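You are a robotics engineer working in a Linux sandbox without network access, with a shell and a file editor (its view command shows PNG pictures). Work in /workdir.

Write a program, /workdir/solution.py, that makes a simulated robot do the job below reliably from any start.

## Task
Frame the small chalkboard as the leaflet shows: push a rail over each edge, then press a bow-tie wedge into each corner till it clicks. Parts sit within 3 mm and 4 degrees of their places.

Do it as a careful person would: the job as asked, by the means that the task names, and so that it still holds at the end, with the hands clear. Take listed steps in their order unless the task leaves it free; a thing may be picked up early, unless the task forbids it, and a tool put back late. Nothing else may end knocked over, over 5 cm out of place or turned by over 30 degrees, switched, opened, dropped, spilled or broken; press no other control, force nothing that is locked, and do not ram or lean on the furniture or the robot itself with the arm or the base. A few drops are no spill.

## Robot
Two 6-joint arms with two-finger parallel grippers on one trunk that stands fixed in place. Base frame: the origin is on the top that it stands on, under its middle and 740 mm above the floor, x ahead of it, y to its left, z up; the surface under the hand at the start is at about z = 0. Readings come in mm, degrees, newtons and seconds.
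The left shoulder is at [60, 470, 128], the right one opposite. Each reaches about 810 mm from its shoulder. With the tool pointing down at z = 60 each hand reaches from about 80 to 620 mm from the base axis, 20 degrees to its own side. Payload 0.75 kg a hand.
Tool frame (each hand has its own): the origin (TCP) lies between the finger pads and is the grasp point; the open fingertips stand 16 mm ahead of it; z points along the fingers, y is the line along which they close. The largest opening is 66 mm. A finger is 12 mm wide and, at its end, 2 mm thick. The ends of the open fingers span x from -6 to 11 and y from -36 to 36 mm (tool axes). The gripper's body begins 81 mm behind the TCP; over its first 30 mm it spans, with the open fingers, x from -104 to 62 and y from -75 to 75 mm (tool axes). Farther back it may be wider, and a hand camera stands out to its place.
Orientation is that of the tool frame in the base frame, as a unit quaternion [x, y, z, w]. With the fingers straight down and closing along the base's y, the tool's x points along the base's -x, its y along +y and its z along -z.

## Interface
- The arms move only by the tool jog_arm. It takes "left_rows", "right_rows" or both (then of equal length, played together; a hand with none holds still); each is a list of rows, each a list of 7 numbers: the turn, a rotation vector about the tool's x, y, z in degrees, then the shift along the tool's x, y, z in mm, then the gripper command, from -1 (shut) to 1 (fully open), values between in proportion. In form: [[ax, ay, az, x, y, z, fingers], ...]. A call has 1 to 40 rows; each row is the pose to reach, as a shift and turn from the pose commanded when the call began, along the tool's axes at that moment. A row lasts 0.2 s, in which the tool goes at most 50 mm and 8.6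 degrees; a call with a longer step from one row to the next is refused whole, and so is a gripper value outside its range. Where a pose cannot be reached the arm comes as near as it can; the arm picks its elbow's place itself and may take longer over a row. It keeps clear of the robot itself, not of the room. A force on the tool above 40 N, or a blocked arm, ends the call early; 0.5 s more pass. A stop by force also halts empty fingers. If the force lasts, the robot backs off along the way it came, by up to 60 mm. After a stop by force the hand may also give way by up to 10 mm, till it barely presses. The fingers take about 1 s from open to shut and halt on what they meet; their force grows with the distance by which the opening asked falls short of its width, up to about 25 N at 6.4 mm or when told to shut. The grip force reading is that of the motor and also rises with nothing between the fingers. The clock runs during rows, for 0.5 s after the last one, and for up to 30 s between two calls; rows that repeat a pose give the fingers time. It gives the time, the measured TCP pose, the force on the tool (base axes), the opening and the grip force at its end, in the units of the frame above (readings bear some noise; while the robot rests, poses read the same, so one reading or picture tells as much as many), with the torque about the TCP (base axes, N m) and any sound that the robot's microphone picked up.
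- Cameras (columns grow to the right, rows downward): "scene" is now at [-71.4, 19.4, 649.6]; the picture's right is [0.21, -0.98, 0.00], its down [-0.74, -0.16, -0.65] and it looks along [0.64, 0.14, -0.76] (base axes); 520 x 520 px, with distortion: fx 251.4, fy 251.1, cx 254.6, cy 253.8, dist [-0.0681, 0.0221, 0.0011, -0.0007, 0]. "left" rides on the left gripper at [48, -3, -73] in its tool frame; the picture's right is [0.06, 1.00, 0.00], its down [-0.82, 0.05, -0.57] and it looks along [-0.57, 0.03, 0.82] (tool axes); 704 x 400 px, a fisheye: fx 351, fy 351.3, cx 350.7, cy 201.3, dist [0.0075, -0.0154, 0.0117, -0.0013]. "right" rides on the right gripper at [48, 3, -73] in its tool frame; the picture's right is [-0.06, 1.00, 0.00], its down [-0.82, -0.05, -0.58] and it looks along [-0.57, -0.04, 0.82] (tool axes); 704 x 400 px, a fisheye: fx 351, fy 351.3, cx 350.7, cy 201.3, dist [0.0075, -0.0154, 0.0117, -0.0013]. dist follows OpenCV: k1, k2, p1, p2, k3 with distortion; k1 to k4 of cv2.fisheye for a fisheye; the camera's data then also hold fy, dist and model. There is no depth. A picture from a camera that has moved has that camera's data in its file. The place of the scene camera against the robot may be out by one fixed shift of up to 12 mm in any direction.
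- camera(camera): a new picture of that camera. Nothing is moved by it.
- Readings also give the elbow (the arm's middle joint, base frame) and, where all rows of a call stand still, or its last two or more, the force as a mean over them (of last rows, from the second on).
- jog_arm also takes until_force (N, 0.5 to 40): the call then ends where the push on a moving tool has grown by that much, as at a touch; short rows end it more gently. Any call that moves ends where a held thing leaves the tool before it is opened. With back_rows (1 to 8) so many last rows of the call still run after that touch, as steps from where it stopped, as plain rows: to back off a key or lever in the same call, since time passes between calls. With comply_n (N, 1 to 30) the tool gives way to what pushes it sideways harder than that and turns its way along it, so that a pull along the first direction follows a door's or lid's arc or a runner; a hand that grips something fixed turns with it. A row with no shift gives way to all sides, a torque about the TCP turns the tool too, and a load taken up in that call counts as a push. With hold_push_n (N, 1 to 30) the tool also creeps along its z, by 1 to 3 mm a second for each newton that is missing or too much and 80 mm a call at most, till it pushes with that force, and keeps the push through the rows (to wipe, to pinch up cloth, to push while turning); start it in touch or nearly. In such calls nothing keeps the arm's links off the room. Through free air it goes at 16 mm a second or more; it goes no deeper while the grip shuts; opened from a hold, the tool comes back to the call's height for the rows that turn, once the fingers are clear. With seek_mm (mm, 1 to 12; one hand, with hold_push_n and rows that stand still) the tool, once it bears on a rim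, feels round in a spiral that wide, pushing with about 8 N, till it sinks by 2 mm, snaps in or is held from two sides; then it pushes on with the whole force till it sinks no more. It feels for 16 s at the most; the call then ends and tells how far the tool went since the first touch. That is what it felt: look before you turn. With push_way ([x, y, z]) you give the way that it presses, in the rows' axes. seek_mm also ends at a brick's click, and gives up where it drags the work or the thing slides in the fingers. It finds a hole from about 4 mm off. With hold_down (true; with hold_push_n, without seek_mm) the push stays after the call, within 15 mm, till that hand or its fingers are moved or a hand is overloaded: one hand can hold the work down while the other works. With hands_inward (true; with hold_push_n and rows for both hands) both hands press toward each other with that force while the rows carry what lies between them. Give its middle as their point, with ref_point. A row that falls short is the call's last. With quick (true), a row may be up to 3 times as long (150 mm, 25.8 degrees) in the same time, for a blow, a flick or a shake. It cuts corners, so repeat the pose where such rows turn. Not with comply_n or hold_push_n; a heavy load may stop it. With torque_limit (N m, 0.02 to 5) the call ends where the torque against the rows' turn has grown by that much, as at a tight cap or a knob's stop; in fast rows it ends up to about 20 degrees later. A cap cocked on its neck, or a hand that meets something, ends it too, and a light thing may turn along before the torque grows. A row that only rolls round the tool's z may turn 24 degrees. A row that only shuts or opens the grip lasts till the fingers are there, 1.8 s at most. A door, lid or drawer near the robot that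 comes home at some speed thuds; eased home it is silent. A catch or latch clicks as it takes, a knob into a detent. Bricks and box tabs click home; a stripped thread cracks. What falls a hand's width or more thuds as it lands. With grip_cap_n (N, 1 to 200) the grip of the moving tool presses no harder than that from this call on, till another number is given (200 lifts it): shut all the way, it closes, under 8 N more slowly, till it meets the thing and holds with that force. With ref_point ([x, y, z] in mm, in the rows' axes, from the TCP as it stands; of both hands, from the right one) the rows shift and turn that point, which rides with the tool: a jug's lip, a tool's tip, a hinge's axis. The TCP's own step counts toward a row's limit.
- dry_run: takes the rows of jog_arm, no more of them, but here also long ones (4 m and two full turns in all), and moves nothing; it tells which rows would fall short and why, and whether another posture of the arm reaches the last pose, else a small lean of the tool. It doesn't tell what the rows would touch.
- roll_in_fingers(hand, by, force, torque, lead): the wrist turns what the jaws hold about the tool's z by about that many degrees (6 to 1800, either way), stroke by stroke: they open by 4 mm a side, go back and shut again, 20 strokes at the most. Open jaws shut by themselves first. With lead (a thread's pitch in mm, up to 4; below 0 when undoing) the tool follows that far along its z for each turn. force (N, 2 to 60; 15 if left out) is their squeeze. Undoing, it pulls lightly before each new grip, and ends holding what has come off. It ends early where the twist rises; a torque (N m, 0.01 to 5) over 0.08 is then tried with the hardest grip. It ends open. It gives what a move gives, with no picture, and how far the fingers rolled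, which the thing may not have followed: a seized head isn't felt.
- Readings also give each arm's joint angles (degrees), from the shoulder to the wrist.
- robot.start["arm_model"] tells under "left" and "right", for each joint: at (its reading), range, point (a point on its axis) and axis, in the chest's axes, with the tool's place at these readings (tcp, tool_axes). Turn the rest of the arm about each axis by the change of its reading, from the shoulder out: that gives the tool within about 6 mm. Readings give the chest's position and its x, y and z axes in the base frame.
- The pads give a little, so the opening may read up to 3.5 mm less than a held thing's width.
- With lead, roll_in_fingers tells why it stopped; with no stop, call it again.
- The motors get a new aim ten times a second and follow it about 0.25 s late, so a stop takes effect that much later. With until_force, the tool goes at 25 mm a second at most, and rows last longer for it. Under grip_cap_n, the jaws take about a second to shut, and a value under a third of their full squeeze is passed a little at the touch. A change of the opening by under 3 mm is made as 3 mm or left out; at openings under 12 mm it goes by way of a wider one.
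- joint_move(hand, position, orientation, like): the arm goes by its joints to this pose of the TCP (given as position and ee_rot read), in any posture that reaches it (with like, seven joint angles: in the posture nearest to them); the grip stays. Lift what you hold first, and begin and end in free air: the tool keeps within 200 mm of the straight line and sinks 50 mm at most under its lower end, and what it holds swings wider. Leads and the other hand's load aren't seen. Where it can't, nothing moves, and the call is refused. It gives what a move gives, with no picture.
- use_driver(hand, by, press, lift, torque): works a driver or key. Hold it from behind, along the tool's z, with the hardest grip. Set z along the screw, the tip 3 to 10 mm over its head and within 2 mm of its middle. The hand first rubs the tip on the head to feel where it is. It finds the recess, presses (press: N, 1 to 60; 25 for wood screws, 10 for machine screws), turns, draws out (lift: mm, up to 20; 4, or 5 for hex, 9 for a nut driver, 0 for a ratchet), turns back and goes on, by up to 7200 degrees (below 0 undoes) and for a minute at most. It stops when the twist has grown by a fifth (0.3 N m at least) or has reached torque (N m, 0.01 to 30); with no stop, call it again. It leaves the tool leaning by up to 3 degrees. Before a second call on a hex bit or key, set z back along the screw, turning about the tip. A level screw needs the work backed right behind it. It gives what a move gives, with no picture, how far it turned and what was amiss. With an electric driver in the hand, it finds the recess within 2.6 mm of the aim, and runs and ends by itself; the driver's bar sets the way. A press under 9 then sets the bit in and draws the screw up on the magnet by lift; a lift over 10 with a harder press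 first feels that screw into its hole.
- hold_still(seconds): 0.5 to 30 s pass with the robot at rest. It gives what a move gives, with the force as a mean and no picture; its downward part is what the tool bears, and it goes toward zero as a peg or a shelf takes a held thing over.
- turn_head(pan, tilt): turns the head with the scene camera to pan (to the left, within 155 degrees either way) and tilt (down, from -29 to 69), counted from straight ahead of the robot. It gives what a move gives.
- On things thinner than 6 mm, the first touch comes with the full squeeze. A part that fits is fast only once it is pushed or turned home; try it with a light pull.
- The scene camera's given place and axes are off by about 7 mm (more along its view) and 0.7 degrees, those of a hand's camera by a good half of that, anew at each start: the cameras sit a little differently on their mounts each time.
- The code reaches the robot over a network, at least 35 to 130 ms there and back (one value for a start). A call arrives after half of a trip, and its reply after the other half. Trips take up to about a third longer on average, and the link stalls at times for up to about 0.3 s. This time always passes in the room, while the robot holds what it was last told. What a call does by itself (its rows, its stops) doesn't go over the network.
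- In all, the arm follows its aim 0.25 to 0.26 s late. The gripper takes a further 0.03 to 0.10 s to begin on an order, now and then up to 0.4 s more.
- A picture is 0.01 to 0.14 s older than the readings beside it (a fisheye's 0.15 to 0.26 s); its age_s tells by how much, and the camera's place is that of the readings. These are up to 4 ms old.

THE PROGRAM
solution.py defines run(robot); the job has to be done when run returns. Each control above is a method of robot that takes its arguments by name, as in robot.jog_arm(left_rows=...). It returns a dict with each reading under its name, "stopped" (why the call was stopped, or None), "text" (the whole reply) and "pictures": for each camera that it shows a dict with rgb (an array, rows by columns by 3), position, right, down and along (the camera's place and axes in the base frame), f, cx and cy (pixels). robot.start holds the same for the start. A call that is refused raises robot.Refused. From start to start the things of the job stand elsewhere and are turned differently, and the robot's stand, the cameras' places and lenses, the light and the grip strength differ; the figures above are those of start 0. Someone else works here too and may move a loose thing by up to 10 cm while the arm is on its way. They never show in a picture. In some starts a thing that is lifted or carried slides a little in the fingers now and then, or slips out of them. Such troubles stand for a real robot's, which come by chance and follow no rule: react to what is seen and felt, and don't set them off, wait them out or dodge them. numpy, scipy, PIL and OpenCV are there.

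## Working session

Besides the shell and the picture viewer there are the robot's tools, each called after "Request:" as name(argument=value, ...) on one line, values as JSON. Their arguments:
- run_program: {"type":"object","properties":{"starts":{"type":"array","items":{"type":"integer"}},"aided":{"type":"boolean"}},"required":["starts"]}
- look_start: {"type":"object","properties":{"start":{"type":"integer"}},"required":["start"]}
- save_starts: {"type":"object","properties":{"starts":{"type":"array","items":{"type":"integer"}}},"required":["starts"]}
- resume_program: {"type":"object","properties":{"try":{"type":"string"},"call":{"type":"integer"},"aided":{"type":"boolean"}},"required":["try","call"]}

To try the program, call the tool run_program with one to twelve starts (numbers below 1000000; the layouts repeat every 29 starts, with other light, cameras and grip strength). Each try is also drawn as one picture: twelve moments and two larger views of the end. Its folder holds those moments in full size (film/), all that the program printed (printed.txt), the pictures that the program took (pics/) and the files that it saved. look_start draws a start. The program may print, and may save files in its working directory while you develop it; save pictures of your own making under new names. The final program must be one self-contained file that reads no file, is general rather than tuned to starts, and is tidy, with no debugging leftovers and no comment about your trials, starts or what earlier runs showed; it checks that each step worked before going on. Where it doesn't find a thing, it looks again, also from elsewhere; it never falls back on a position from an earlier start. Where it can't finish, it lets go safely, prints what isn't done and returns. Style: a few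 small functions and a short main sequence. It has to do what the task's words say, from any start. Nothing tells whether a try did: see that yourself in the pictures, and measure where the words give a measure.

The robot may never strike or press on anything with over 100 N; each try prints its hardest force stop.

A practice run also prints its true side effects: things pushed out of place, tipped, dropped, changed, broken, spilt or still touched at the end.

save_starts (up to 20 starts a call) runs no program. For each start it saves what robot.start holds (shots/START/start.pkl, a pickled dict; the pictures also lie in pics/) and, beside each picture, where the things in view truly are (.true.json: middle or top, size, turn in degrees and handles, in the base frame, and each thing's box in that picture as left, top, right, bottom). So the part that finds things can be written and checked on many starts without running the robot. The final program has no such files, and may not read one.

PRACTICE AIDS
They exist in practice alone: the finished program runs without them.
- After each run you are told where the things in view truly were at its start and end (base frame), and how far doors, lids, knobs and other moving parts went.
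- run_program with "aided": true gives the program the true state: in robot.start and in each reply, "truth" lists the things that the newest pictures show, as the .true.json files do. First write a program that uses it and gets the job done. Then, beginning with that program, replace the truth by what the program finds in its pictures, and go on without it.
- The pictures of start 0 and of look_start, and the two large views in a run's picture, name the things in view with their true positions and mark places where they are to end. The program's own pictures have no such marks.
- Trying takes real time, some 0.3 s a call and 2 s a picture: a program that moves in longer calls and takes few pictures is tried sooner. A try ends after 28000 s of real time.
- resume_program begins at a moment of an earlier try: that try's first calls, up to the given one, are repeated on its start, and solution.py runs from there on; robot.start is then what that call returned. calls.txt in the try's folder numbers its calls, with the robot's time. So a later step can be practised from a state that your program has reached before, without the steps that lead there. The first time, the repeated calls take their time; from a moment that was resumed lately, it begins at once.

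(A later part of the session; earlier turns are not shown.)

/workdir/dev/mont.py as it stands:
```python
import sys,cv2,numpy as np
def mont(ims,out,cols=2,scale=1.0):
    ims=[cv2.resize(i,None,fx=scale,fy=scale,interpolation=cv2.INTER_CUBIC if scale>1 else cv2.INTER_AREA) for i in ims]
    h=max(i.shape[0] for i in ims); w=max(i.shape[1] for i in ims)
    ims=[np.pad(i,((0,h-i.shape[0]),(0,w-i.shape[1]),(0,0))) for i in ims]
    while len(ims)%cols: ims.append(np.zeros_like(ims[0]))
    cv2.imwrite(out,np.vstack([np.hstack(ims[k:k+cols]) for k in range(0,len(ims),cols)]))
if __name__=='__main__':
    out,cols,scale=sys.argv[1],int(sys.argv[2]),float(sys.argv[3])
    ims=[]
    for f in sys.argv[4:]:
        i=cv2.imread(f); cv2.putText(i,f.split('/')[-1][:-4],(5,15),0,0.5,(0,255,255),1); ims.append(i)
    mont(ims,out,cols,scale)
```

```bash
cd /workdir; cat src/g_handling.py src/h_fallen.py
```

```text
# ---------------------------------------------------------------- handling a part

def holds(yaws, height):
    """Tool poses in a part's frame with the fingertips at a height, and how little each is liked."""
    for yaw, lean in itertools.product(yaws, (0, 10, -10, 20, -20, 30, -30)):
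        M = tool_axes(yaw, lean)
        pad = UP * (height - 3 * M[2, 2] + 5 * abs(M[2, 0]))
        yield (pad - M @ (TIP - 3 * UP), M), 0.2 * abs(lean)


HOLDS = {RAIL: list(holds((0, 180), 5)), WEDGE: list(holds((90, 270), 4))}
WIDTH = {RAIL: 36, WEDGE: 28}
OPENING = {RAIL: 43, WEDGE: 38}


def tool_pose(pose, hold, z):
    """Where the tool is when it holds a part whose underside is at height z."""
    return on_mat(pose, z) + rz(pose[2]) @ hold[0], rz(pose[2]) @ hold[1]


def hover(p, R):
    return p + 15 * UP - 35 * R[:, 2], R


class Load:
    """A part between the fingers."""

    def __init__(self, arm, part, axes, origin):
        self.arm, self.part, self.taken_at, self.origin = arm, part, arm.pose(), origin
        self.play, self.rocking = 0.8, 1.0
        p, R = arm.pose()
        self.R, self.t = R.T @ axes, R.T @ (origin - p)

    def height(self):
        p, R = self.arm.pose()
        return (p + R @ self.t)[2]

    def hold(self):
        return -self.R.T @ self.t, self.R.T

    def pose(self):
        p, R = self.arm.pose()
        return np.append((p + R @ self.t)[:2], bearing((R @ self.R)[:, 0]))

    def points(self):
        return self.part.shape.points[::12] @ self.R.T + self.t

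    def slid(self, x):
        return turn(x[3:]) @ self.R, TIP + turn(x[3:]) @ (self.t - TIP) + x[:3]

    def seen(self, x=np.zeros(6)):
        (R, t), (eye, M) = self.slid(x), self.arm.camera_in_hand()
        return self.part.shape, M.T @ R, M.T @ (t - eye)

    def measure(self, picture):
        """Finds how the part sits now: square between the fingers, where it can slide downward and rock."""
        middle, gripped = self.part.shape.middle, self.R[:, abs(self.R[1]).argmax()]
        centre = (self.t + self.R @ middle) * [1, 0, 1]
        self.R = turn(np.degrees(np.cross(gripped, [0, np.sign(gripped[1]), 0]))) @ self.R
        self.t = centre - self.R @ middle
        down = -self.arm.pose()[1][2]
        leeway = block_diag(np.diag([self.play, 0.25, self.play])**2 + np.outer(down, down) / self.play,
                            np.diag([0.3, self.rocking, 0.3])**2)
        stayed, sank = (fit(picture, lambda x: [self.seen(x)], np.append(slide * down, np.zeros(3)), leeway, 16)
                        for slide in (0, 4))
        x, _, share, _ = sank if sank[2] > stayed[2] + 0.12 else stayed
        if share < 0.4:
            raise Trouble('a part slipped in the fingers')
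        self.play, self.rocking = 0.2 if share > 0.7 else 0.8, 1.0
        self.R, self.t = self.slid(x)
        if (self.points() - TIP)[:, 2].min() > -3.5:
            raise Trouble('a part has slid to the fingertips')


def strain(arm, p, R, opening, near):
    """How awkward it is to bring the opened fingers down to a pose between the parts near it."""
    cost = arm.effort(p, R)
    if cost == np.inf:
        return cost
    fingers = p + np.array([(x, sign * (opening / 2 + y), z) for x in (-4, 12) for sign in (-1, 1)
                            for y, z in ((2, 17), (5, 10), (10, 0))]) @ R.T
    return max(cost, arm.effort(*hover(p, R))) + sum(4 * max(0, 3 - other.distance(fingers).min()) for other in near)


def strains(arm, part, pose, z):
    """For each hold, how awkward it is with the part at this pose."""
    near = [other for other in arm.world.loose() if other is not part and other.distance(on_mat(pose)) < 50]
    return np.array([strain(arm, *tool_pose(pose, hold, z), OPENING[part.shape], near)
                     for hold, _ in HOLDS[part.shape]])


def ways(arm, part, goals, z):
    """(cost, arm, hold, goal) of each way to take a part to one of the goals at height z."""
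    taking = strains(arm, part, part.pose, 0)
    return [(cost + dislike, arm, hold, goal) for goal in goals if taking.min() < np.inf
            for cost, (hold, dislike) in zip(taking + strains(arm, part, goal, z), HOLDS[part.shape])]


def free_spots(world, part):
    """Poses on the mat, clear of the frame and of all else, those between the two arms first."""
    places = grid_around((230, 20), 480, 32).reshape(-1, 2)
    for place in sorted(places[places[:, 0] > 100], key=lambda place: norm(place - [210, 0])):
        for yaw in range(0, 360, 45 if part.shape is RAIL else 30):
            pose = np.append(place, yaw)
            points = part.points(pose)[::6] * [1, 1, 0] + 8 * UP
            if (not covered(points, BOARD, world.board.pose, 72).any() and world.room.clearance(points).min() > 30
                    and all(other.distance(points).min() > 25 for other in world.others(part))):
                yield pose


def detours(world, part, goals, z):
    """Ways to a free spot from which the left hand can take a part on to the goals."""
    left, found = world.left, []
    later = np.array([dislike for _, dislike in HOLDS[part.shape]])
    later = later + np.min([strains(left, part, goal, z) for goal in goals] or [0], 0)
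    for spot in itertools.islice(free_spots(world, part), 150):
        onward = min(later + strains(left, part, spot, 0))
        if onward < min(later) + 8:
            found += [(cost + onward + 12, *way) for arm in (left, world.right)
                      for cost, *way in ways(arm, part, [spot], 0)]
        if found and min(way[0] for way in found) < min(later) + 16:
            break
    return found


def easiest(options, part, z):
    """The arm, hold and goal of the cheapest way that keeps the robot clear of itself."""
    for cost, arm, hold, goal in sorted(options, key=lambda way: way[0])[:60]:
        if (cost < 150 and use(arm).can_reach(*tool_pose(part.pose, hold, 0))
                and arm.can_reach(*tool_pose(goal, hold, z))):
            return arm, hold, goal
    raise Trouble('a part is out of reach')


def best_hold(arm, shape, pose, offset):
    """The least awkward hold, moved by an offset, on a part that stays where it is."""
    options = [((t + offset, M), dislike) for (t, M), dislike in HOLDS[shape]]
    for hold, _ in sorted(options, key=lambda o: strain(arm, *tool_pose(pose, o[0], 0), 0, []) + o[1]):
        if arm.effort(*tool_pose(pose, hold, 0)) < 150 and arm.can_reach(*tool_pose(pose, hold, 0)):
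            return hold
    raise Trouble('the frame is out of reach')


def go_over(arm, part, hold):
    """Brings the open hand over a part; tells whether that lies as it was thought to."""
    use(arm).travel(*hover(*tool_pose(part.pose, hold, 0)))
    arm.open_to(OPENING[part.shape])
    return look(arm, part)


def grasp(arm, p, R, width):
    arm.reach(p + 20 * UP, R, within=1.8)
    for _ in range(3):
        arm.move((p, R), step=5, until_force=18)
        if arm.reply['stopped'] or arm.pose()[0][2] < p[2] + 1.5:
            break
    if norm(arm.pose()[0] - p) > 4:
        raise Trouble('the fingers met something beside a part')
    arm.ease()
    arm.open_to(0)
    if abs(arm.width - width + 1) > 3:
        raise Trouble('the fingers missed a part')


def take(arm, part, axes, origin):
    """Lifts the part that the fingers have closed on. It counts as astray till it is seen to lie well again."""
    arm.load, arm.world.stray = Load(arm, part, axes, origin), part
    arm.world.parts = arm.world.others(part)
    lift(arm)


def lift(arm):
    p, R = arm.pose()
    arm.move((p + 15 * UP, R), hover(p, R), step=10)


def carry(arm, goal, z):
    """Brings what the hand holds over a goal and sees how it sits in the fingers."""
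    arm.travel(*hover(*tool_pose(goal, arm.load.hold(), z)))
    picture = arm.picture()
    arm.load.measure(picture)
    return picture


def release(arm, z=0.0):
    """Opens the fingers and takes the hand up."""
    part = arm.load.part
    part.put(arm.load.pose(), 1.5)
    arm.open_to(arm.width + 6)
    part.z, arm.load = z, None
    arm.world.allow_shift(0.7)
    lift(arm)


def set_down(arm, p, R):
    arm.reach(p + 27 * UP, R, within=2)
    arm.move((p - UP, R), step=5, until_force=18)
    if arm.pose()[0][2] > p[2] + 8:
        raise Trouble('something is in the way of a part')
    release(arm)


def fetch(world, part, goals, z, arms):
    """Picks a part up for one of the goals, first moving it to a free spot if need be.

    Gives the arm and the goal. Without goals the part is only moved out of the way."""
    for _ in range(8):
        options = [way for arm in arms for way in ways(arm, part, goals, z)]
        if min([way[0] for way in options] + [99]) > 14:
            options += detours(world, part, goals, z)
        arm, hold, goal = easiest(options, part, z)
        if not go_over(arm, part, hold):
            continue
        grasp(arm, *tool_pose(part.pose, hold, 0), WIDTH[part.shape])
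        take(arm, part, rz(part.pose[2]), on_mat(part.pose))
        arm.load.measure(arm.picture())
        if any(goal is final for final in goals):
            return arm, goal
        carry(arm, goal, 0)
        set_down(arm, *tool_pose(goal, arm.load.hold(), 0))
        look(arm, part)
        if not goals:
            return None
    raise Trouble('a part could not be picked up')


# ---------------------------------------------------------------- parts that have fallen

def cover(shape, R, t, grid, views):
    """How much of its own colour, less all else, a shape with its middle at t covers in some views of the mat."""
    corners, cell, total = (shape.pieces - shape.middle) @ R.T + t, grid[0, 1, 0] - grid[0, 0, 0], 0
    for eye, colour in views:
        shadows = (eye + (corners - eye) * eye[2] / (eye[2] - corners[..., 2:]))[..., :2]
        mask = np.zeros(colour.shape, np.uint8)
        for shadow in np.int32((shadows - grid[0, 0]) * 16 / cell):
            cv2.fillConvexPoly(mask, cv2.convexHull(shadow), 1, shift=4)
        total += cv2.mean(colour, mask)[0] * cv2.countNonZero(mask) * cell**2
    return total / len(views)


def match_freely(shape, pictures, centre):
    """The axes and middle of a shape that may lie any way up near centre, or None."""
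    size, rng = norm(shape.pieces).max(), np.random.default_rng(0)
    grid = grid_around(centre, 110, 2)
    blobs = {z: np.mean([cv2.blur(np.nan_to_num(picture.from_above(shape.material, grid, z)), (7, 7))
                         for picture in pictures], 0) for z in (8, 16, 24, 32)}
    z = max(blobs, key=lambda z: blobs[z].max())
    t = on_mat(grid.reshape(-1, 2)[blobs[z].argmax()], z)
    grid = grid_around(t, 2 * size + 25, 0.4 + size / 100)
    views = [(picture.p, np.nan_to_num(picture.from_above(shape.material, grid, 0) - 0.5)) for picture in pictures]
    rests = [np.eye(3), rx(90), ry(90)] if shape is WEDGE else [np.eye(3)]
    guesses = [(0, rz(yaw) @ rest, t) for rest in rests for yaw in range(0, 180 if shape is WEDGE else 360, 30)]
    for keep, steps, spread in (6, 120, 1), (3, 300, 0.5), (1, 600, 0.2):
        for k, (best, R, t) in enumerate(guesses):
            for _ in range(steps):
                step = spread * rng.standard_cauchy(6).clip(-6, 6) * (rng.random(6) < 0.4)
                guess = R @ turn(step[:3] * [6, 100 / size, 100 / size]), t + R @ (step[3:] * [size / 10, 1.5, 1.5])
                score = cover(shape, *guess, grid, views)
                if score > best and guess[1][2] < 45:
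                    best, (R, t) = score, guess
            guesses[k] = best, R, t
        guesses = sorted(guesses, key=lambda guess: -guess[0])[:keep]
    score, R, t = guesses[0]
    return (R, t) if score > 0.2 * cv2.contourArea(np.float32(shape.footprint)) else None


def stud_seen(pictures, t, normal):
    """Above zero if the wedge's face with this normal is seen to bear the brass stud, below zero if not."""
    votes = 0
    for picture in pictures:
        if normal @ (picture.p - t) > 0.3 * norm(picture.p - t):
            spot = t + 7 * normal + (np.dstack([grid_around((0, 0), 3, 0.5), np.zeros((13, 13))])) @ picture.R.T
            wood = np.nan_to_num(sample(picture.maps['wood'], picture.pixels((spot - picture.p) @ picture.R)))
            votes += 1 if wood.mean() > 0.05 else -1
    return votes


def locate(arm, part):
    """Looks from three sides for a part that has fallen near its last place; gives its axes and origin, or None."""
    world, target, pictures = arm.world, on_mat(part.pose, 15), []
    arm.open_to(66)
    for lean, side in itertools.product((8, 28), (0, 100, -100, 50, -50, 150, -150)):
        picture = view(arm, target, facing(arm, target) + side, lean, 210 if part.shape is WEDGE else 280)
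        if picture:
            arm.measure(picture, 16)
            picture.p, picture.R = arm.camera()
            for other in world.parts:
                if other.shape is part.shape:
                    picture.hide((other.points() - picture.p) @ picture.R, 2)
            pictures.append(picture)
        if len(pictures) == 3:
            break
    found = len(pictures) > 1 and match_freely(part.shape, pictures, target)
    if found:
        R, t = found
        if part.shape is WEDGE and stud_seen(pictures, t, -R[:, 2]) > stud_seen(pictures, t, R[:, 2]):
            R = R @ rx(180)
        return R, t - R @ part.shape.middle


def grips(shape, R, origin):
    """Tool poses and widths for taking a part by its middle, however it lies."""
    widths = {1: 36, 2: 22} if shape is RAIL else {0: 28, 1: 13}
    for (axis, width), sign, lean in itertools.product(widths.items(), (1, -1), (0, 16, -16, 32, -32)):
        across = sign * R[:, axis]
        if abs(across[2]) < 0.65:
            M = rz(bearing(across) - 90) @ rx(np.degrees(np.arcsin(across[2]))) @ tool_axes(0, lean)
            yield origin + R @ shape.middle - M @ (TIP - 2.5 * UP), M, width


def lay_flat(arm, part, axes, origin):
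    """Takes a part that lies askew to a free spot, and rights it as far as the wrist can."""
    world, options = arm.world, []
    spots = list(itertools.islice(free_spots(world, part), 48))
    tilts = [about(angle) for about in (rx, ry) for angle in range(-180, 180, 5)]
    for p, R, width in grips(part.shape, axes, origin):
        taking = strain(arm, p, R, width + 9, world.parts)
        tilt = max((tilt for tilt in tilts if (tilt @ axes.T @ R)[2, 2] < -0.82), key=lambda tilt: tilt[2, 2])
        lowest = (part.shape.points @ tilt.T)[:, 2].min()
        hold = tilt @ axes.T @ (p - origin) - lowest * UP, tilt @ axes.T @ R
        left_over = np.degrees(np.arccos(tilt[2, 2]))
        for spot in spots if taking < np.inf else []:
            put = tool_pose(spot, hold, 0)
            radial = abs(np.sin(np.radians(bearing(put[1][:, 1]) - facing(arm, spot))))
            cost = taking + arm.effort(*put) + 0.5 * left_over + 0.1 * (width < 20) * 30 + 5 * radial * (left_over > 45)
            options.append((cost, p, R, width, put))
    for cost, p, R, width, put in sorted(options, key=lambda option: option[0])[:40]:
        if cost < 150 and arm.can_reach(p, R) and arm.can_reach(*put):
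            arm.travel(*hover(p, R))
            arm.open_to(width + 11)
            grasp(arm, p, R, width)
            take(arm, part, axes, origin)
            arm.travel(*hover(*put))
            return set_down(arm, *put)
    raise Trouble('a fallen part is out of reach')


def recover(world):
    """Finds the part that is astray and lays it flat on the mat, unless it sits in a socket."""
    part = world.stray
    world.wedges = {corner: wedge for corner, wedge in world.wedges.items() if wedge is not part}
    for _ in range(6):
        world.parts = world.others(part)
        world.allow_shift(2)
        for arm in [world.left, world.right][::1 if part.pose[1] > -30 else -1]:
            found = locate(use(arm), part)
            if found:
                break
        else:
            world.stray = None
            return
        axes, origin = found
        pose, upright = np.append(origin[:2], bearing(axes[:, 0])), axes[2, 2] > 0.975
        sockets = [c for c in world.rails if len(world.rails) == 4 and norm((pose - world.socket(c))[:2]) < 3.5]
        if upright and (origin[2] < 3.5 or sockets and origin[2] < RAIL_TOP - 2):
            part.put(pose, 3)
            part.z, world.stray = SOCKET_FLOOR * bool(sockets), None
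            world.wedges.update({corner: part for corner in sockets})
            return
        lay_flat(arm, part, axes, origin)
    raise Trouble('a fallen part could not be laid flat')
```

```bash
cd /workdir; cat src/i_job.py src/j_main.py; cat dev/hooks.py
```

```text
# ---------------------------------------------------------------- the job

EDGES = (270, 0, 90, 180)
HEAD_VIEWS = [(0, 55), (25, 55), (-25, 55), (0, 42)]
STANDOFF = 14
OVER_BOARD = 7.5
RAIL_TOP, SOCKET_FLOOR, WEDGE_TOP, CHAMFER = 22, 13, 27, 1.4


def steer(world, rail, along, goal):
    """Grips a rail above the board's level, that far from its middle, and slides it to the pose goal()."""
    arm = use(world.left)
    hold = best_hold(arm, RAIL, rail.pose, [along, 0, OVER_BOARD])
    rail.put(rail.pose, 1.5)
    go_over(arm, rail, hold)
    grasp(arm, *tool_pose(rail.pose, hold, 0), WIDTH[RAIL])
    load = Load(arm, rail, rz(rail.pose[2]), on_mat(rail.pose))
    for _ in range(6):
        world.allow_shift(0.4)
        rail.put(load.pose(), 0.7)
        arm.measure(arm.picture(), 6, rail)
        load = Load(arm, rail, rz(rail.pose[2]), on_mat(rail.pose))
        if misfit(rail, goal()) < 0.7:
            break
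        if misfit(rail, goal()) < 4.5:
            arm.nudge(load.t, wrap(goal() - rail.pose))
            continue
        arm.move(tool_pose(shifted(goal(), 0, -2), load.hold(), -0.5), step=2, until_force=20)
        # Gripping anew takes the arm's weight off the rail.
        arm.ease()
        arm.open_to(OPENING[RAIL])
        arm.open_to(0)
    rail.put(load.pose(), 0.7)
    world.allow_shift(0.5)
    arm.ease()
    arm.open_to(OPENING[RAIL])
    lift(arm)
    look(arm, rail)


def lay_rail(world, edge):
    """Lays a rail before an edge of the board, unless one is there already."""
    survey(world)
    place = world.home(edge, STANDOFF)
    for rail in world.loose(RAIL):
        if misfit(rail, world.home(edge, STANDOFF / 2)) < STANDOFF:
            return rail
    in_the_way = [part for part in world.loose() if covered(part.points(), RAIL, place, 18).any()]
    rail = min(world.loose(RAIL), key=lambda part: (part not in in_the_way, part.pose[1]))
    for part in in_the_way:
        if part is not rail:
            fetch(world, part, [], 0, [])
    arm, _ = fetch(world, rail, [place], 0, [world.left, world.right])
    world.allow_shift(1)
    arm.measure(carry(arm, place, 0), 10)
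    set_down(arm, *tool_pose(world.home(edge, STANDOFF), arm.load.hold(), 0))
    look(arm, rail)
    return rail


def fit_rail(world, edge):
    if edge not in world.rails:
        world.rails[edge] = lay_rail(world, edge)
    steer(world, world.rails[edge], 0, lambda: world.home(edge))
    if misfit(world.rails[edge], world.home(edge)) > 3:
        raise Trouble('a rail did not go over its edge')


def trued(world, corner):
    """The poses in which the two rails of a corner would meet. A rail that has a wedge can only pivot."""
    nominal = shifted(world.home(corner), 90, 2)
    offs = np.array([relative(pocket, nominal)[:2] for pocket in world.pockets(corner)])
    wedged = [(corner + side) % 360 in world.wedges for side in (-90, 90)]
    target = [offs[k, k] if wedged[k] else min(offs[:, k], key=abs) for k in (0, 1)]
    (_, y), (x, _) = target - offs
    one, other = world.meeting(corner)
    moved = rz(nominal[2]) @ [*target, 0]
    return (shifted(one.pose, 0, y / 2, np.degrees(y / 180)) if wedged[0] else world.home(corner) + moved,
            shifted(other.pose, 0, -x / 2, np.degrees(x / 180)) if wedged[1] else world.home(corner + 90) + moved)


def mismatch(world, corner):
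    """How badly the two halves of a socket fit each other; a wedge goes in easily up to 1."""
    gap, step, _ = relative(*world.pockets(corner))
    return max(abs(gap) / 1.8, abs(step) / 0.95)


def close_corner(world, corner):
    """Looks at a socket from close by, and moves its rails till the halves meet."""
    arm, rails = use(world.left), world.meeting(corner)
    for _ in range(4):
        socket = world.socket(corner)
        arm.travel(*hover(*tool_pose(socket, best_hold(arm, WEDGE, socket, RAIL_TOP * UP), 0)))
        arm.open_to(OPENING[WEDGE])
        seen = arm.measure_socket(arm.picture(), corner)
        world.centre_board()
        if seen and mismatch(world, corner) < 1:
            return
        if seen:
            k = np.argmax([misfit(rail, goal) for rail, goal in zip(rails, trued(world, corner))])
            steer(world, rails[k], -58 if k else 58, lambda: trued(world, corner)[k])
        else:
            for rail in rails:
                go_over(arm, rail, best_hold(arm, RAIL, rail.pose, OVER_BOARD * UP))


def sink(arm, point, target, depth):
    """Lowers a point of the hand gently through a target in a socket; tells how far below that it got."""
    def below():
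        return target[2] - arm.place(point)[2]

    arm.line_up(point, target, 0.35)
    for _ in arm.bow(0.2, 30):
        if below() < -6.5:
            arm.line_up(point, target, 0.45)
        for _ in range(2):
            if arm.force[2] > 5 and -2.5 < below() < depth:
                arm.stir()
        if below() > depth or arm.force[2] > 10:
            break
    arm.ease()
    return below()


def insert(arm, corner, goal):
    """Sets the wedge in the hand into a socket."""
    world, load = arm.world, arm.load
    for aim in [(0, 0), (0, 0), (0, 0), (0, 0.5), (0, -0.5)]:
        if not arm.measure_socket(carry(arm, goal, RAIL_TOP), corner) or mismatch(world, corner) > 2:
            raise Trouble('the rails do not meet in a corner')
        socket = world.socket(corner)
        goal = shifted(socket, *aim, 180 * (abs(wrap(goal[2] - socket[2])) > 90))
        arm.reach(*tool_pose(goal, load.hold(), RAIL_TOP + 10), within=3)
        if sink(arm, load.t, on_mat(goal, RAIL_TOP - CHAMFER), 1.3) > 0.8:
            return release(arm, SOCKET_FLOOR)
        load.rocking = 4
        lift(arm)
    raise Trouble('a wedge does not go into its socket')


def press(world, wedge):
    """Presses a wedge down with a fingertip on each half, harder and harder till it clicks."""
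    arm = use(world.left)
    hold = best_hold(arm, WEDGE, wedge.pose, wedge.z * UP)
    go_over(arm, wedge, hold)
    R, top = tool_pose(wedge.pose, hold, 0)[1], on_mat(wedge.pose, WEDGE_TOP)
    lowest = TIP - [np.clip(30 * R[2, 0], -5, 5), 0, 0]
    arm.open_to(13)
    arm.reach(top + 9 * UP - R @ lowest, R, within=3)
    arm.line_up(lowest, top, 0.8)
    for _ in arm.bow(0.3, 30):
        if world.clicks >= len(world.wedges):
            break
    arm.ease()
    lift(arm)
    world.allow_shift(1)
    wedge.put(wedge.pose, 1)
    if world.clicks < len(world.wedges):
        world.stray = wedge
        raise Trouble('a wedge did not click')


def fit_wedge(world, corner):
    for edge in EDGES:
        if edge not in world.rails:
            fit_rail(world, edge)
    if corner not in world.wedges:
        close_corner(world, corner)
        survey(world)
        socket = world.socket(corner)
        wedge = min(world.loose(WEDGE), key=lambda part: norm(part.pose[:2] - [330, 330]))
        arm, goal = fetch(world, wedge, [socket, socket + [0, 0, 180]], RAIL_TOP - 6, [world.left])
        insert(arm, corner, goal)
        world.wedges[corner] = wedge
    press(world, world.wedges[corner])


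def let_go(arm):
    """Puts back what the hand still holds and takes the hand away."""
    if arm.load:
        with contextlib.suppress(Trouble):
            if arm.holding:
                lift(arm)
                p, R = arm.load.taken_at
                p = p + (arm.load.origin - R @ arm.load.t - p) * UP
                arm.travel(*hover(p, R))
                set_down(arm, p, R)
    if arm.load:
        arm.load.part.put(arm.load.pose(), 5)
        arm.load = None
    if arm.width < 40:
        arm.open_to(arm.width + 5)
    arm.park()


def attempt(world, step, *arguments):
    """Does a step; after trouble it lets go, finds what went astray and begins the step again."""
    for tries_left in range(7, -1, -1):
        try:
            if world.stray:
                recover(world)
            return step(world, *arguments)
        except Trouble:
            let_go(world.right)
            let_go(world.left)
            if not tries_left:
                raise


def run(robot):
    world = World(robot)
    steps = [('find the board', find_board)]
    steps += [(f'push on rail {k + 1}', fit_rail, edge) for k, edge in enumerate(EDGES)]
    steps += [(f'press in wedge {k + 1}', fit_wedge, corner) for k, corner in enumerate(EDGES)]
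    try:
        while steps:
            attempt(world, *steps[0][1:])
            steps.pop(0)
        world.left.park()
        print('The chalkboard is framed.')
    except (Trouble, robot.Refused) as trouble:
        print(f'Gave up: {trouble}. Not done: ' + ', '.join(step[0] for step in steps))

import pickle, time, sys
np.set_printoptions(precision=2,suppress=True,linewidth=200)
LOG=[];MOV=[];TAG=[''];DEPTH=[0];OUT=open('trace.txt','w');WORLD=[None];NCALL=[0]
def note(*a):
    print(f'{NCALL[0]:3d}','  '*DEPTH[0],*a,file=OUT,flush=True)
_fit=fit
def fit(*a):
    global LAST
    LAST=_fit(*a); return LAST
_picture=Arm.picture
def picture(self,data=None):
    P=_picture(self,data); d=dict(P.data); d['png']=cv2.imencode('.jpg',d.pop('rgb')[...,::-1],[1,97])[1]
    W=self.world; nm={BOARD:'B',RAIL:'R',WEDGE:'W'}
    LOG.append(dict(arm=self.name,data=d,reply={k:v for k,v in self.reply.items() if k not in('pictures','truth','arm_model')},x=W.x.copy(),cov=np.float32(W.cov),cam=(P.p,P.R),tag=TAG[0],call=NCALL[0],
        parts=[(nm[p.shape],p.slot,p.z) for p in W.parts],load=self.load and (nm[self.load.part.shape],self.load.R,self.load.t),after=[])); return P
Arm.picture=picture
def fmt(v):
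    if isinstance(v,Part): return {BOARD:'B',RAIL:'R',WEDGE:'W'}[v.shape]+str(v.pose)
    if isinstance(v,Arm): return v.name
    if callable(v): return ''
    if isinstance(v,(World,Picture,Head,Load)): return ''
    if isinstance(v,tuple) and len(v)==2 and np.shape(v[1])==(3,3):
        M=v[1]@DOWN; return f'{v[0]}y{bearing(M[:,0]):.0f}l{np.degrees(np.arcsin(M[2,0])):.0f}s{np.degrees(np.arcsin(M[2,1])):.0f}'
    if np.shape(v) == (3,3) if isinstance(v,np.ndarray) else False:
        M=v@DOWN; return f'y{bearing(M[:,0]):.0f}l{np.degrees(np.arcsin(M[2,0])):.0f}s{np.degrees(np.arcsin(M[2,1])):.0f}'
    if isinstance(v,(list,tuple)): return '('+' '.join(map(fmt,v[:4]))+')' if len(v)<9 else f'<{len(v)}>'
    if isinstance(v,float): return f'{v:.2f}'
    return str(v)
def traced(name):
    f=globals().get(name)
    if f is None: return
    def g(*a,**k):
        note(name,*map(fmt,a)); DEPTH[0]+=1; old=TAG[0]; TAG[0]=name; t=time.process_time()
        try: r=f(*a,**k)
        except Exception as e:
            note('!!',name,repr(e)); raise
        finally: DEPTH[0]-=1; TAG[0]=old
        if name=='locate': note(' ->',r and (r[0].round(2).tolist(),r[1]),'%.1fs'%(time.process_time()-t))
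        if name in('easiest','look','detours','sink'): note(' ->',fmt(r),'%.1fs'%(time.process_time()-t))
        if name=='survey': note(' ->',*map(fmt,a[0].parts),'%.1fs'%(time.process_time()-t))
        return r
    g.__name__=name; globals()[name]=g
for n in 'calibrate survey look detours easiest grasp carry release set_down fetch steer fit_rail lay_rail fit_wedge insert sink press let_go recover locate lay_flat close_corner'.split(): traced(n)
_fb=follow_board
def follow_board(world,picture):
    s,p=next(search(picture,BOARD,world.board.pose,130,cell=3)); d=p-world.board.pose; note('board %.2f'%s,d[:2],'%.1f'%wrap(d[2],90)); _fb(world,picture)
_measure=Eye.measure
def measure(self,picture,reach,part=None):
    r=_measure(self,picture,reach,part); W=self.world; parts=[part or W.board]+W.frame()
    if TAG[0] not in('insert','close_corner') or not r: note('measure',r,np.array(LAST[2:]),fmt(parts[0]),'jit %.2f %.2f'%(norm(LAST[0][-6:-3]),norm(LAST[0][-3:])),*([W.x[self.slot][:8]] if TAG[0]=='calibrate' else []),
       *([relative(W.rails[e].pose,W.home(e)) for e in W.rails] if TAG[0] in('steer','close_corners','insert') or part in W.rails.values() else []))
    if LOG and isinstance(self,Arm):
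        LOG[-1]['x1']=LAST[0].copy(); LOG[-1]['parts1']=[({BOARD:'B',RAIL:'R',WEDGE:'W'}[p.shape],p.slot,p.z) for p in dict.fromkeys(parts+W.parts)]
    return r
_ms=Eye.measure_socket
def ms(self,picture,corner):
    r=_ms(self,picture,corner); W=self.world; note('   gaps',*[relative(*W.pockets(c)) for c in EDGES],'share %.2f'%LAST[2]); LOG[-1]['x1']=np.append(W.x,np.zeros(6)); return r
Eye.measure_socket=ms
_move=Arm.move
def move(self,*goals,**k):
    q0=self.q; c0=inverse(self.side,*self.command); _move(self,*goals,**k); r=not self.reply['stopped']; p,R=self.pose()
    MOV.append(dict(arm=self.name,q0=q0,c0=c0,goals=[self.joints(*g) for g in goals],q=self.q,cmd=inverse(self.side,*self.command),tag=TAG[0],load=bool(self.load),call=NCALL[0],ok=r,F=self.force))
    if TAG[0] in('grasp','steer','set_down','insert','sink','press','fit_wedge') or not r: note('. move',r,'z %.1f'%goals[-1][0][2],'miss',p-goals[-1][0],rotvec(R@goals[-1][1].T),'F',self.force)
    return r
Arm.move=move
SND=[]; _send=Arm.send
def send(self,aims,**k):
    q0,a0=self.q,self.aim
    try: return _send(self,aims,**k)
    finally: SND.append(dict(arm=self.name,call=NCALL[0],q0=q0,a0=a0,aims=np.float32(aims[-6:]),q=self.q,F=self.force,by=sys._getframe(1).f_code.co_name,tag=TAG[0],load=bool(self.load),stopped=bool(self.reply['stopped']),J=self.reply[self.name+'_joint angles']))
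Arm.send=send
_lu=Arm.line_up; _bow=Arm.bow; AIMED=[None]
def lateral(self):
    point,target=AIMED[0]; pl=lambda q:(lambda p,R:p+R@point)(*self.pose_at(q)); a=pl(self.q); d=pl(self.q+.1*np.eye(6)[1])-a
    return '[%.1f %.1f %.1f]'%(*(a+d*(target[2]-a[2])/d[2]-target)[:2],a[2])
def lu(self,point,target,within):
    AIMED[0]=point,target; n=NCALL[0]; _lu(self,point,target,within)
    if NCALL[0]>n or within<.4: note('. lined up',NCALL[0]-n,lateral(self))
def bow(self,*a):
    out=BOWED; out.clear()
    try:
        for _ in _bow(self,*a): out.append('%s F%.0f'%(lateral(self),self.force[2])); yield
    finally: note('. bow',*out[-12:],'n',len(out))
_stir=Arm.stir; BOWED=[]
def stir_(self): _stir(self); BOWED.append('s%s F%.0f'%(lateral(self),self.force[2]))
_ot=Arm.open_to
def ot(self,w):
    _ot(self,w)
    if TAG[0]=='close_corner' and w<12: note('. open',w,self.width,self.reply['left_finger_force'],self.place(TIP))
_nudge=Arm.nudge
def nudge(self,point,shift):
    a=self.place(point); R=self.pose()[1]; _nudge(self,point,shift); note('. nudge',shift,'got',self.place(point)-a,'%.2f'%rotvec(self.pose()[1]@R.T)[2],'lead',(self.aim-self.q)[3:],'F',self.force)
Arm.nudge=nudge; Arm.line_up=lu; Arm.bow=bow; Arm.stir=stir_; Arm.open_to=ot
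Eye.measure=measure
_lm=Load.measure
def lm(self,picture):
    try: return _lm(self,picture)
    finally:
        note('load',np.array(LAST[2:]),LAST[0],'w',self.arm.width); LOG[-1]['load1']=(LOG[-1]['load'][0],self.R,self.t)
Load.measure=lm
def extra(r): return [l for l in r['text'].split('\n') if l and not l.startswith(('left_','right_','chest','head','time_s','left joints','right joints','stops so'))]
class Spy:
    def __init__(s,r): s._r=r; s.start=r.start; s.Refused=r.Refused
    def __getattr__(s,n):
        def g(*a,**k):
            NCALL[0]+=1; r=getattr(s._r,n)(*a,**k)
            if n in('jog_arm','hold_still','joint_move'):
                e=[l[:60] for l in extra(r) if not l.startswith(('stopped','mean','the force'))]
                if e or r['stopped']: note('  #',(r['stopped'] or '')[:90],e)
            return r
        return g
def truth(robot,names=('rail','board','wedge')):
    r=robot.camera(camera='scene')
    note('truth',[(t['name'][-4:],*map(int,t['centre']),int(t['yaw']),t['tilt']) for t in r.get('truth',[]) if t['name'].endswith(names)])
def snapshot(world,name):
    W=world; keep=W.robot; objs=[W,W.left,W.right]
    for o in objs: o.robot=None
    for A in objs[1:]: A.reply={k:v for k,v in A.reply.items() if k not in('pictures','truth','arm_model')}
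    def enc(o):
        if isinstance(o,Shape): return ('shape',{BOARD:'BOARD',RAIL:'RAIL',WEDGE:'WEDGE'}[o])
        if isinstance(o,type) and o.__name__ in('World','Arm','Head','Part','Room','Load'): return ('shape',o.__name__)
    class P(pickle.Pickler):
        def persistent_id(s,o): return enc(o)
    import io,zlib
    free=W.room.free; W.room.free=np.int8(np.clip(free,-100,100).round()); grid=W.room.grid; W.room.grid=grid[:1,:1]
    b=io.BytesIO(); P(b,2).dump((W,NCALL[0])); open(name+'.snap','wb').write(zlib.compress(b.getvalue())); W.room.free=free; W.room.grid=grid
    for o in objs: o.robot=keep
    note('SNAP',name)
def unsnap(robot):
    import io,zlib,base64
    class U(pickle.Unpickler):
        def persistent_load(s,k): return globals()[k[1]]
    W,NCALL[0]=U(io.BytesIO(zlib.decompress(base64.b64decode(SNAP)))).load(); W.room.free=np.float32(W.room.free)
    for o in (W,W.left,W.right): o.robot=robot
    if not W.right.calibrated: robot.start['pictures']=robot._r.camera(camera='right')['pictures']
    for k,v in dict(stray=None,clicks=0).items(): W.__dict__.setdefault(k,v)
    for A in (W.left,W.right): A.__dict__.setdefault('holding',False)
    for p in W.parts: p.__dict__.setdefault('missed',False)
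    if W.step[0]=='g': W.step=('fit_wedge' if len(W.rails)==4 else 'fit_rail',W.step[1])
    return W
_attempt=attempt
def attempt(world,step,*a):
    if step is not find_board: world.step=(step.__name__,*a); snapshot(world,str(NCALL[0]))
    return _attempt(world,step,*a)
def go_on(robot):
    world=unsnap(robot); steps=[(f,e) for f in('fit_rail','fit_wedge') for e in EDGES]
    for f,e in steps[steps.index(world.step):]: attempt(world,globals()[f],e)
    world.left.park(); print('The chalkboard is framed.')
_run=globals().get('run')
def run(robot):
    try: (globals().get('main') or _run)(Spy(robot))
    finally: pickle.dump(LOG,open('log.pkl','wb')); pickle.dump(MOV,open('mov.pkl','wb')); pickle.dump(SND,open('snd.pkl','wb')); print('cpu',time.process_time(),'calls',NCALL[0],'pics',len(LOG))
```

```bash
cd /workdir; ls runs | tail -8; ls runs/039* ; cat dev/sum.py; cat dev/v.py | head -50
```

```text
039_start0
039_start2
039_start3
039_start4
039_start6
039_start8
040_start0
041_start0
runs/039_start0:
1102.snap
128.snap
188.snap
24.snap
262.snap
424.snap
71.snap
942.snap
calls.txt
film
film.png
log.pkl
mov.pkl
pics
printed.txt
solution.py
trace.txt

runs/039_start2:
132.snap
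194.snap
24.snap
256.snap
320.snap
379.snap
471.snap
88.snap
calls.txt
film
film.png
log.pkl
mov.pkl
pics
printed.txt
solution.py
trace.txt

runs/039_start3:
100.snap
186.snap
24.snap
378.snap
434.snap
519.snap
585.snap
646.snap
calls.txt
film
film.png
log.pkl
mov.pkl
pics
printed.txt
solution.py
trace.txt

runs/039_start4:
214.snap
24.snap
263.snap
363.snap
476.snap
570.snap
70.snap
825.snap
calls.txt
film
film.png
log.pkl
mov.pkl
pics
printed.txt
solution.py
trace.txt

runs/039_start6:
160.snap
24.snap
278.snap
391.snap
84.snap
calls.txt
film
film.png
log.pkl
mov.pkl
pics
printed.txt
solution.py
trace.txt

runs/039_start8:
103.snap
150.snap
215.snap
24.snap
265.snap
330.snap
419.snap
502.snap
calls.txt
film
film.png
log.pkl
mov.pkl
pics
printed.txt
solution.py
trace.txt
"""sum.py run: a short account of each try of a run"""
import sys,glob,re
for d in sorted(sum((glob.glob(f'/workdir/runs/{int(r.split("/")[0]):03d}_start'+(r+'/*').split('/')[1]) for r in sys.argv[1:]),[])):
    T=open(d+'/trace.txt').read().split('\n'); print('==',d[14:],open(d+'/printed.txt').read().strip().replace('\n',' | ')[-220:],end='')
    out=[];c=0
    for i,l in enumerate(T):
        w=l.split(); B=re.findall(r'\[([^\]]*)\]',l)
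        if len(w)<2: continue
        if w[1] in('fit_rail','fit_wedge'):
            out.append(f'\n  {w[0]} {w[1][4]}{w[2]}:' if w[1][4]=='w' or w[2]=='270' else f'| {w[0]} r{w[2]}:'); c=(270,0,90,180).index(int(w[2]))
        elif w[1]=='!!':
            m=l.split(None,3)[3]
            if not T[i-1].split()[1:2]==['!!']: out.append(f'[{w[0]} {w[2]} {m[9:-2] if m.startswith("Trouble") else m}]')
        elif w[1] in('detours','lay_flat','locate','steer'): out.append(w[1][:3])
        elif w[1]=='gaps': out.append('(%.1f %.1f)'%tuple(map(float,B[c].split()[:2])))
        elif w[1]=='grasp' and w[2]=='right': out.append('R')
        elif w[1]=='sink':
            j=next((k for k in range(i,len(T)) if T[k].split()[1:2] in(['->'],['!!'])),None)
            out.append('sink%.1f'%float(T[j].split()[2])+'s'*T[j-1].count(' s[') if j and '->' in T[j] else 'sink')
        elif w[1]=='load':
            z=float(B[1].split()[2])
            if abs(z)>1.8: out.append(f'slid{z:.0f}')
        elif w[1]=='#' and 'snap' not in l: out.append(f'#{w[0]} '+l.split('#')[1].strip()[:60]+';')
        elif w[1]=='#': out.append('snapF'+re.findall(r'F(-?\d+)',T[i+1])[-1] if 'bow' in T[i+1] else 'snap?')
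    print(' '.join(out))
"""v.py run calls... [sc=1] [base=map] [crop=x0,y0,x1,y1] [cols=2] [before]"""
from lib import *
import mont
opt=dict(a.split('=') for a in sys.argv if '=' in a); calls=[int(a) for a in sys.argv[2:] if a.isdigit()]
ims=[]; sc=float(opt.get('sc',1))
for l in getlog(sys.argv[1]):
    if l['call'] in calls:
        W,A,P=restore(l,'before' not in sys.argv)
        for base in opt.get('base','').split(','):
            im=overlay(P,[] if 'raw' in sys.argv else seen(A,W.parts,W.jit),sc,base=base or None)
            if 'crop' in opt:
                x0,y0,x1,y1=[int(int(v)*sc) for v in opt['crop'].split(',')]; im=im[y0:y1,x0:x1].copy()
            cv2.putText(im,f"{l['call']} {l['tag']}",(5,15),0,.5,(0,255,255),1); ims.append(im)
mont.mont(ims,'/workdir/dev/m1.png',int(opt.get('cols',2)))
```

```bash
cd /workdir; python dev/sum.py 39; grep -n "" runs/039_start4/trace.txt | awk -F: '{print}' | sed -n '/ 570 /,$p' | cut -c1-330 | head -90
```

```text
== 039_start0 The chalkboard is framed. | cpu 50.541147929 calls 1189 pics 148
  24 r270: ste | 71 r0: R ste | 128 r90: ste | 188 r180: #203 stopped in row 9 (left hand): the held thing left the tool; ; [203 fetch a part slipped out of the fingers] loc | 215 r180: ste 
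  262 w270: (-0.6 -0.4) slid2 (-0.6 -0.4) sink #287 stopped in row 10 (left hand): the held thing left the tool;; [287 sink a part slipped out of the fingers] loc lay loc 
  325 w270: (-7.1 -1.4) ste (0.0 0.3) (0.1 0.4) sink2.6 snapF27 
  424 w0: (0.0 -0.4) (-0.1 -0.3) sink0.3 (0.2 -0.2) sink-5.4 (0.2 -0.2) sink-1.1s (-0.9 0.2) sink0.4s (-0.4 0.2) sink-0.6ss [553 insert a wedge does not go into its socket] loc 
  573 w0: (-0.5 0.1) (-0.5 0.0) sink0.8 #643 stopped in row 3 (left hand): the force on the tool passed i; [645 press a wedge did not click] loc lay [697 lay_flat a fallen part is out of reach] loc 
  708 w0: #739 stopped in row 3 (left hand): the force on the tool passed i; [741 press a wedge did not click] loc lay [793 lay_flat a fallen part is out of reach] loc lay #816 stopped in row 3 (left hand): the held thing left the tool; ; [816 lay_flat a part slipped out of the fingers] loc lay loc 
  853 w0: (-0.2 0.1) (-0.1 0.1) sink-1.9 (-0.2 -0.2) sink2.6s snapF13 
  942 w90: (-7.1 1.9) ste (-1.8 -1.1) ste (-0.7 -0.2) det R slid2 slid2 [1028 grasp the fingers met something beside a part] 
  1032 w90: (-0.7 -0.2) slid2 (-0.8 -0.2) sink1.6 snapF12 
  1102 w180: (-0.6 0.7) det R slid2 (-0.5 0.5) sink1.3s snapF14
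== 039_start2 The chalkboard is framed. | cpu 30.117229565 calls 574 pics 88
  24 r270: R ste | 88 r0: R ste | 132 r90: [140 look a part is not where it was] | 141 r90: slid3 ste | 194 r180: det slid2 slid4 ste 
  256 w270: (-0.5 -0.5) slid3 (-0.7 -0.6) sink4.1s snapF21 
  320 w0: (-0.2 -0.0) slid2 slid3 (-0.2 -0.1) sink1.6 snapF22 
  379 w90: (-0.5 0.1) det R slid2 (-0.4 0.2) sink1.7 snapF19 
  471 w180: (-2.2 0.4) ste (-1.2 -0.6) det R slid3 slid2 (-1.2 -0.6) sink1.6s snapF7
== 039_start3 The chalkboard is framed. | cpu 48.205944978 calls 720 pics 115
  24 r270: det slid2 ste | 100 r0: det R ste | 186 r90: [202 lay_rail the board is not where it was] loc | 219 r90: [235 lay_rail the board is not where it was] loc | 252 r90: [268 lay_rail the board is not where it was] loc | 285 r90: [301 lay_rail the board is not where it was] loc | 318 r90: [326 look a part is not where it was] | 327 r90: ste | 378 r180: ste 
  434 w270: (-2.0 -0.8) ste (-0.7 -0.9) slid2 (-0.7 -0.9) sink3.7 snapF22 
  519 w0: (0.1 0.2) (0.2 0.2) sink3.0sssss snapF16 
  585 w90: (-0.3 -0.1) slid2 (-0.2 -0.1) sink2.4 snapF14 
  646 w180: (0.0 -0.4) slid2 (-0.2 -0.4) sink2.8 snapF9
== 039_start4 The chalkboard is framed. | cpu 45.73355685 calls 921 pics 136
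  24 r270: ste | 70 r0: R ste [153 fit_rail a rail did not go over its edge] | 154 r0: ste [158 look a part is not where it was] | 159 r0: R ste | 214 r90: ste | 263 r180: [284 lay_rail the board is not where it was] loc | 302 r180: ste 
  363 w270: (-1.9 -1.5) ste (-2.0 -2.2) ste (0.0 -0.7) slid2 (-0.0 -0.8) sink1.9 snapF18 
  476 w0: (-0.1 -1.3) ste (-0.2 0.3) (-0.3 0.3) sink0.9 snapF23 
  570 w90: (-3.0 -0.3) ste (0.0 -0.3) (0.2 -0.3) sink-1.6ssssssss (-2.5 -1.2) sink-1.3ssssss (-3.1 -1.9) [683 insert the rails do not meet in a corner] loc lay R loc 
  730 w90: (-3.2 -2.0) ste (-0.9 0.6) slid2 (-0.9 0.6) sink3.2 snapF18 
  825 w180: (-1.3 -0.1) det R slid3 (-1.4 -0.2) sink1.3 snapF21
== 039_start6 Gave up: a part is out of reach. Not done: press in wedge 1, press in wedge 2, press in wedge 3, press in wedge 4 | cpu 48.850673814 calls 567 pics 101
  24 r270: R ste | 84 r0: det R ste | 160 r90: det slid3 [198 lay_rail the board is not where it was] loc | 217 r90: ste | 278 r180: slid2 slid4 #296 stopped in row 7 (left hand): the force on the tool changed ; [296 set_down something is in the way of a part] loc lay #326 stopped in row 6 (left hand): the force on the tool changed ; [326 grasp the fingers met something beside a part] loc | 338 r180: ste 
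  391 w270: (-4.5 1.9) ste (-6.5 4.8) ste (-0.0 1.2) ste (0.1 -0.2) det [482 easiest a part is out of reach] 
  483 w270: (0.1 -0.3) det [494 easiest a part is out of reach] 
  495 w270: (-0.2 -0.3) det [506 easiest a part is out of reach] 
  507 w270: (-0.0 -0.3) det [518 easiest a part is out of reach] 
  519 w270: (-0.2 -0.3) det [530 easiest a part is out of reach] 
  531 w270: (-0.1 -0.4) det [542 easiest a part is out of reach] 
  543 w270: (-0.2 -0.3) det [554 easiest a part is out of reach] 
  555 w270: (-0.2 -0.3) det [566 easiest a part is out of reach]
== 039_start8 The chalkboard is framed. | cpu 25.726102883 calls 618 pics 87
  24 r270: det slid3 R ste | 103 r0: R ste | 150 r90: det ste | 215 r180: ste 
  265 w270: (0.2 -0.1) slid3 (0.1 0.1) sink1.5 snapF13 
  330 w0: (0.2 -0.3) slid3 (0.3 -0.2) sink0.8s (0.1 -0.3) sink2.1 snapF16 
  419 w90: (-2.1 1.3) ste (-0.1 -0.2) (-0.1 -0.2) sink1.3 snapF11 
  502 w180: (-0.0 0.5) det R slid2 slid2 (0.1 0.5) sink-1.6ssss (0.1 1.0) sink2.4 snapF20
```

```bash
cd /workdir; awk '$1>=600 && $1<=690' runs/039_start4/trace.txt | cut -c1-420
```

```text
600       -> (left [ 0.    3.99 24.  ]y-90l30s0 [461.03 210.71 133.37]) 0.0s
602      look left W[ 174. -151.   48.]
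603        measure True [0.89 0.9 ] W[ 177.47 -146.34   49.19] jit 0.16 0.04
603       -> True 0.2s
603      grasp left [ 174.45 -143.74   24.  ] y-41l30s0 28
604        . move True z 44.0 miss [ 2.14  1.47 -1.46] [ 0.34 -0.32 -0.06] F [-0.1  3.1  0.2]
605        . move True z 44.0 miss [1.01 0.6  0.48] [ 0.04 -0.29  0.14] F [ 0.   3.8 -1.1]
606        . move True z 24.0 miss [ 0.79  0.36 -1.57] [-0.04 -0.05  0.05] F [-1.2 -0.5  1.6]
610      load [1.02 0.9 ] [-0.09  0.02  1.75 -0.01 -0.01  0.04] w 26.9
610    insert left 90 [461.03 210.71 133.37]
610      carry left [461.03 210.71 133.37] 22
612        load [0.93 0.6 ] [-0.02  0.    0.08 -0.   -0.03  0.  ] w 26.9
612         gaps [-0.87  1.44  0.39] [-1.33  0.26 -0.17] [ 0.18 -0.29  0.45] [-0.69  1.16 -0.67] share 1.00
613      . move True z 55.8 miss [-1.43 -0.81 -1.35] [-0.49  0.39  0.05] F [-2.8  2.3 -1.1]
613      sink left [ 9.19 -0.   22.19] [461.25 210.97  20.6 ] 1.30
615        . lined up 2 [-0.2 0.0 32.5]
619        . lined up 2 [0.2 0.0 29.9]
623        . lined up 1 [0.1 -0.2 25.5]
638        . bow [0.3 -0.2 22.4] F6 s[0.7 0.6 22.2] F7 s[1.7 0.3 22.3] F6 [1.8 0.2 22.2] F9 s[1.8 0.4 22.2] F7 s[1.9 0.4 22.2] F8 [2.1 0.3 22.2] F10 s[2.1 0.4 22.4] F10 s[2.4 0.3 22.4] F10 [2.5 0.3 22.4] F8 s[2.8 0.1 22.2] F10 s[2.3 0.7 22.2] F10 n 20
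639       -> -1.57 0.1s
640      . move True z 90.9 miss [-0.46 -0.16 -3.63] [ 0.09  0.12 -0.3 ] F [ 1.8 -2.1  0. ]
640      carry left [461.25 210.97 133.31] 22
642        load [0.97 0.8 ] [-0.08  0.02 -0.03 -0.01 -0.56  0.04] w 26.9
642         gaps [-0.85  1.42  0.4 ] [-1.96 -0.27  0.5 ] [-2.52 -1.25 -0.07] [-2.25 -0.86 -0.82] share 0.96
643      . move True z 55.8 miss [ 0.86 -1.19 -0.32] [-0.16 -0.03  0.17] F [-0.6  0.2 -0.8]
643      sink left [ 9.07  0.02 22.2 ] [462.24 212.38  20.6 ] 1.30
653        . lined up 10 [-0.0 0.7 33.3]
662        . lined up 6 [0.3 -0.0 28.3]
665        . lined up 1 [-0.1 0.4 26.8]
679        . bow [0.5 0.4 22.5] F2 [0.7 0.6 22.4] F4 [0.7 0.6 22.5] F3 [0.8 0.6 22.5] F7 s[1.4 0.4 22.6] F9 s[2.0 0.2 22.5] F8 [2.1 0.2 22.4] F6 s[2.0 0.3 22.2] F9 s[2.6 -0.0 22.1] F8 [2.6 -0.0 22.1] F8 s[2.4 0.2 22.0] F10 s[2.7 -0.0 22.0] F11 n 19
680       -> -1.34 0.1s
681      . move True z 90.9 miss [-0.1  -0.33 -0.24] [ 0.08 -0.03 -0.08] F [ 1.7 -3.1 -0.2]
681      carry left [462.24 212.38 132.89] 22
683        load [0.95 0.7 ] [-0.17 -0.01 -0.17  0.06 -0.85 -0.12] w 26.9
683         gaps [-0.85  1.43  0.4 ] [-2.39  0.03  0.72] [-3.09 -1.95 -0.3 ] [-2.48 -0.61 -0.83] share 1.00
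683      !! insert Trouble('the rails do not meet in a corner')
683    !! fit_wedge Trouble('the rails do not meet in a corner')
683  let_go right
683  let_go left
685    set_down left [ 175.64 -144.09   23.51] y-41l30s0
686      . move True z 50.5 miss [ 1.34  1.08 -1.31] [ 0.23 -0.37 -0.15] F [ 0.7 -5.7  0.5]
687      . move True z 22.5 miss [ 1.27  2.08 -0.01] [ 0.28 -0.09  0.18] F [-0.8  3.7  3.4]
687      release left
```

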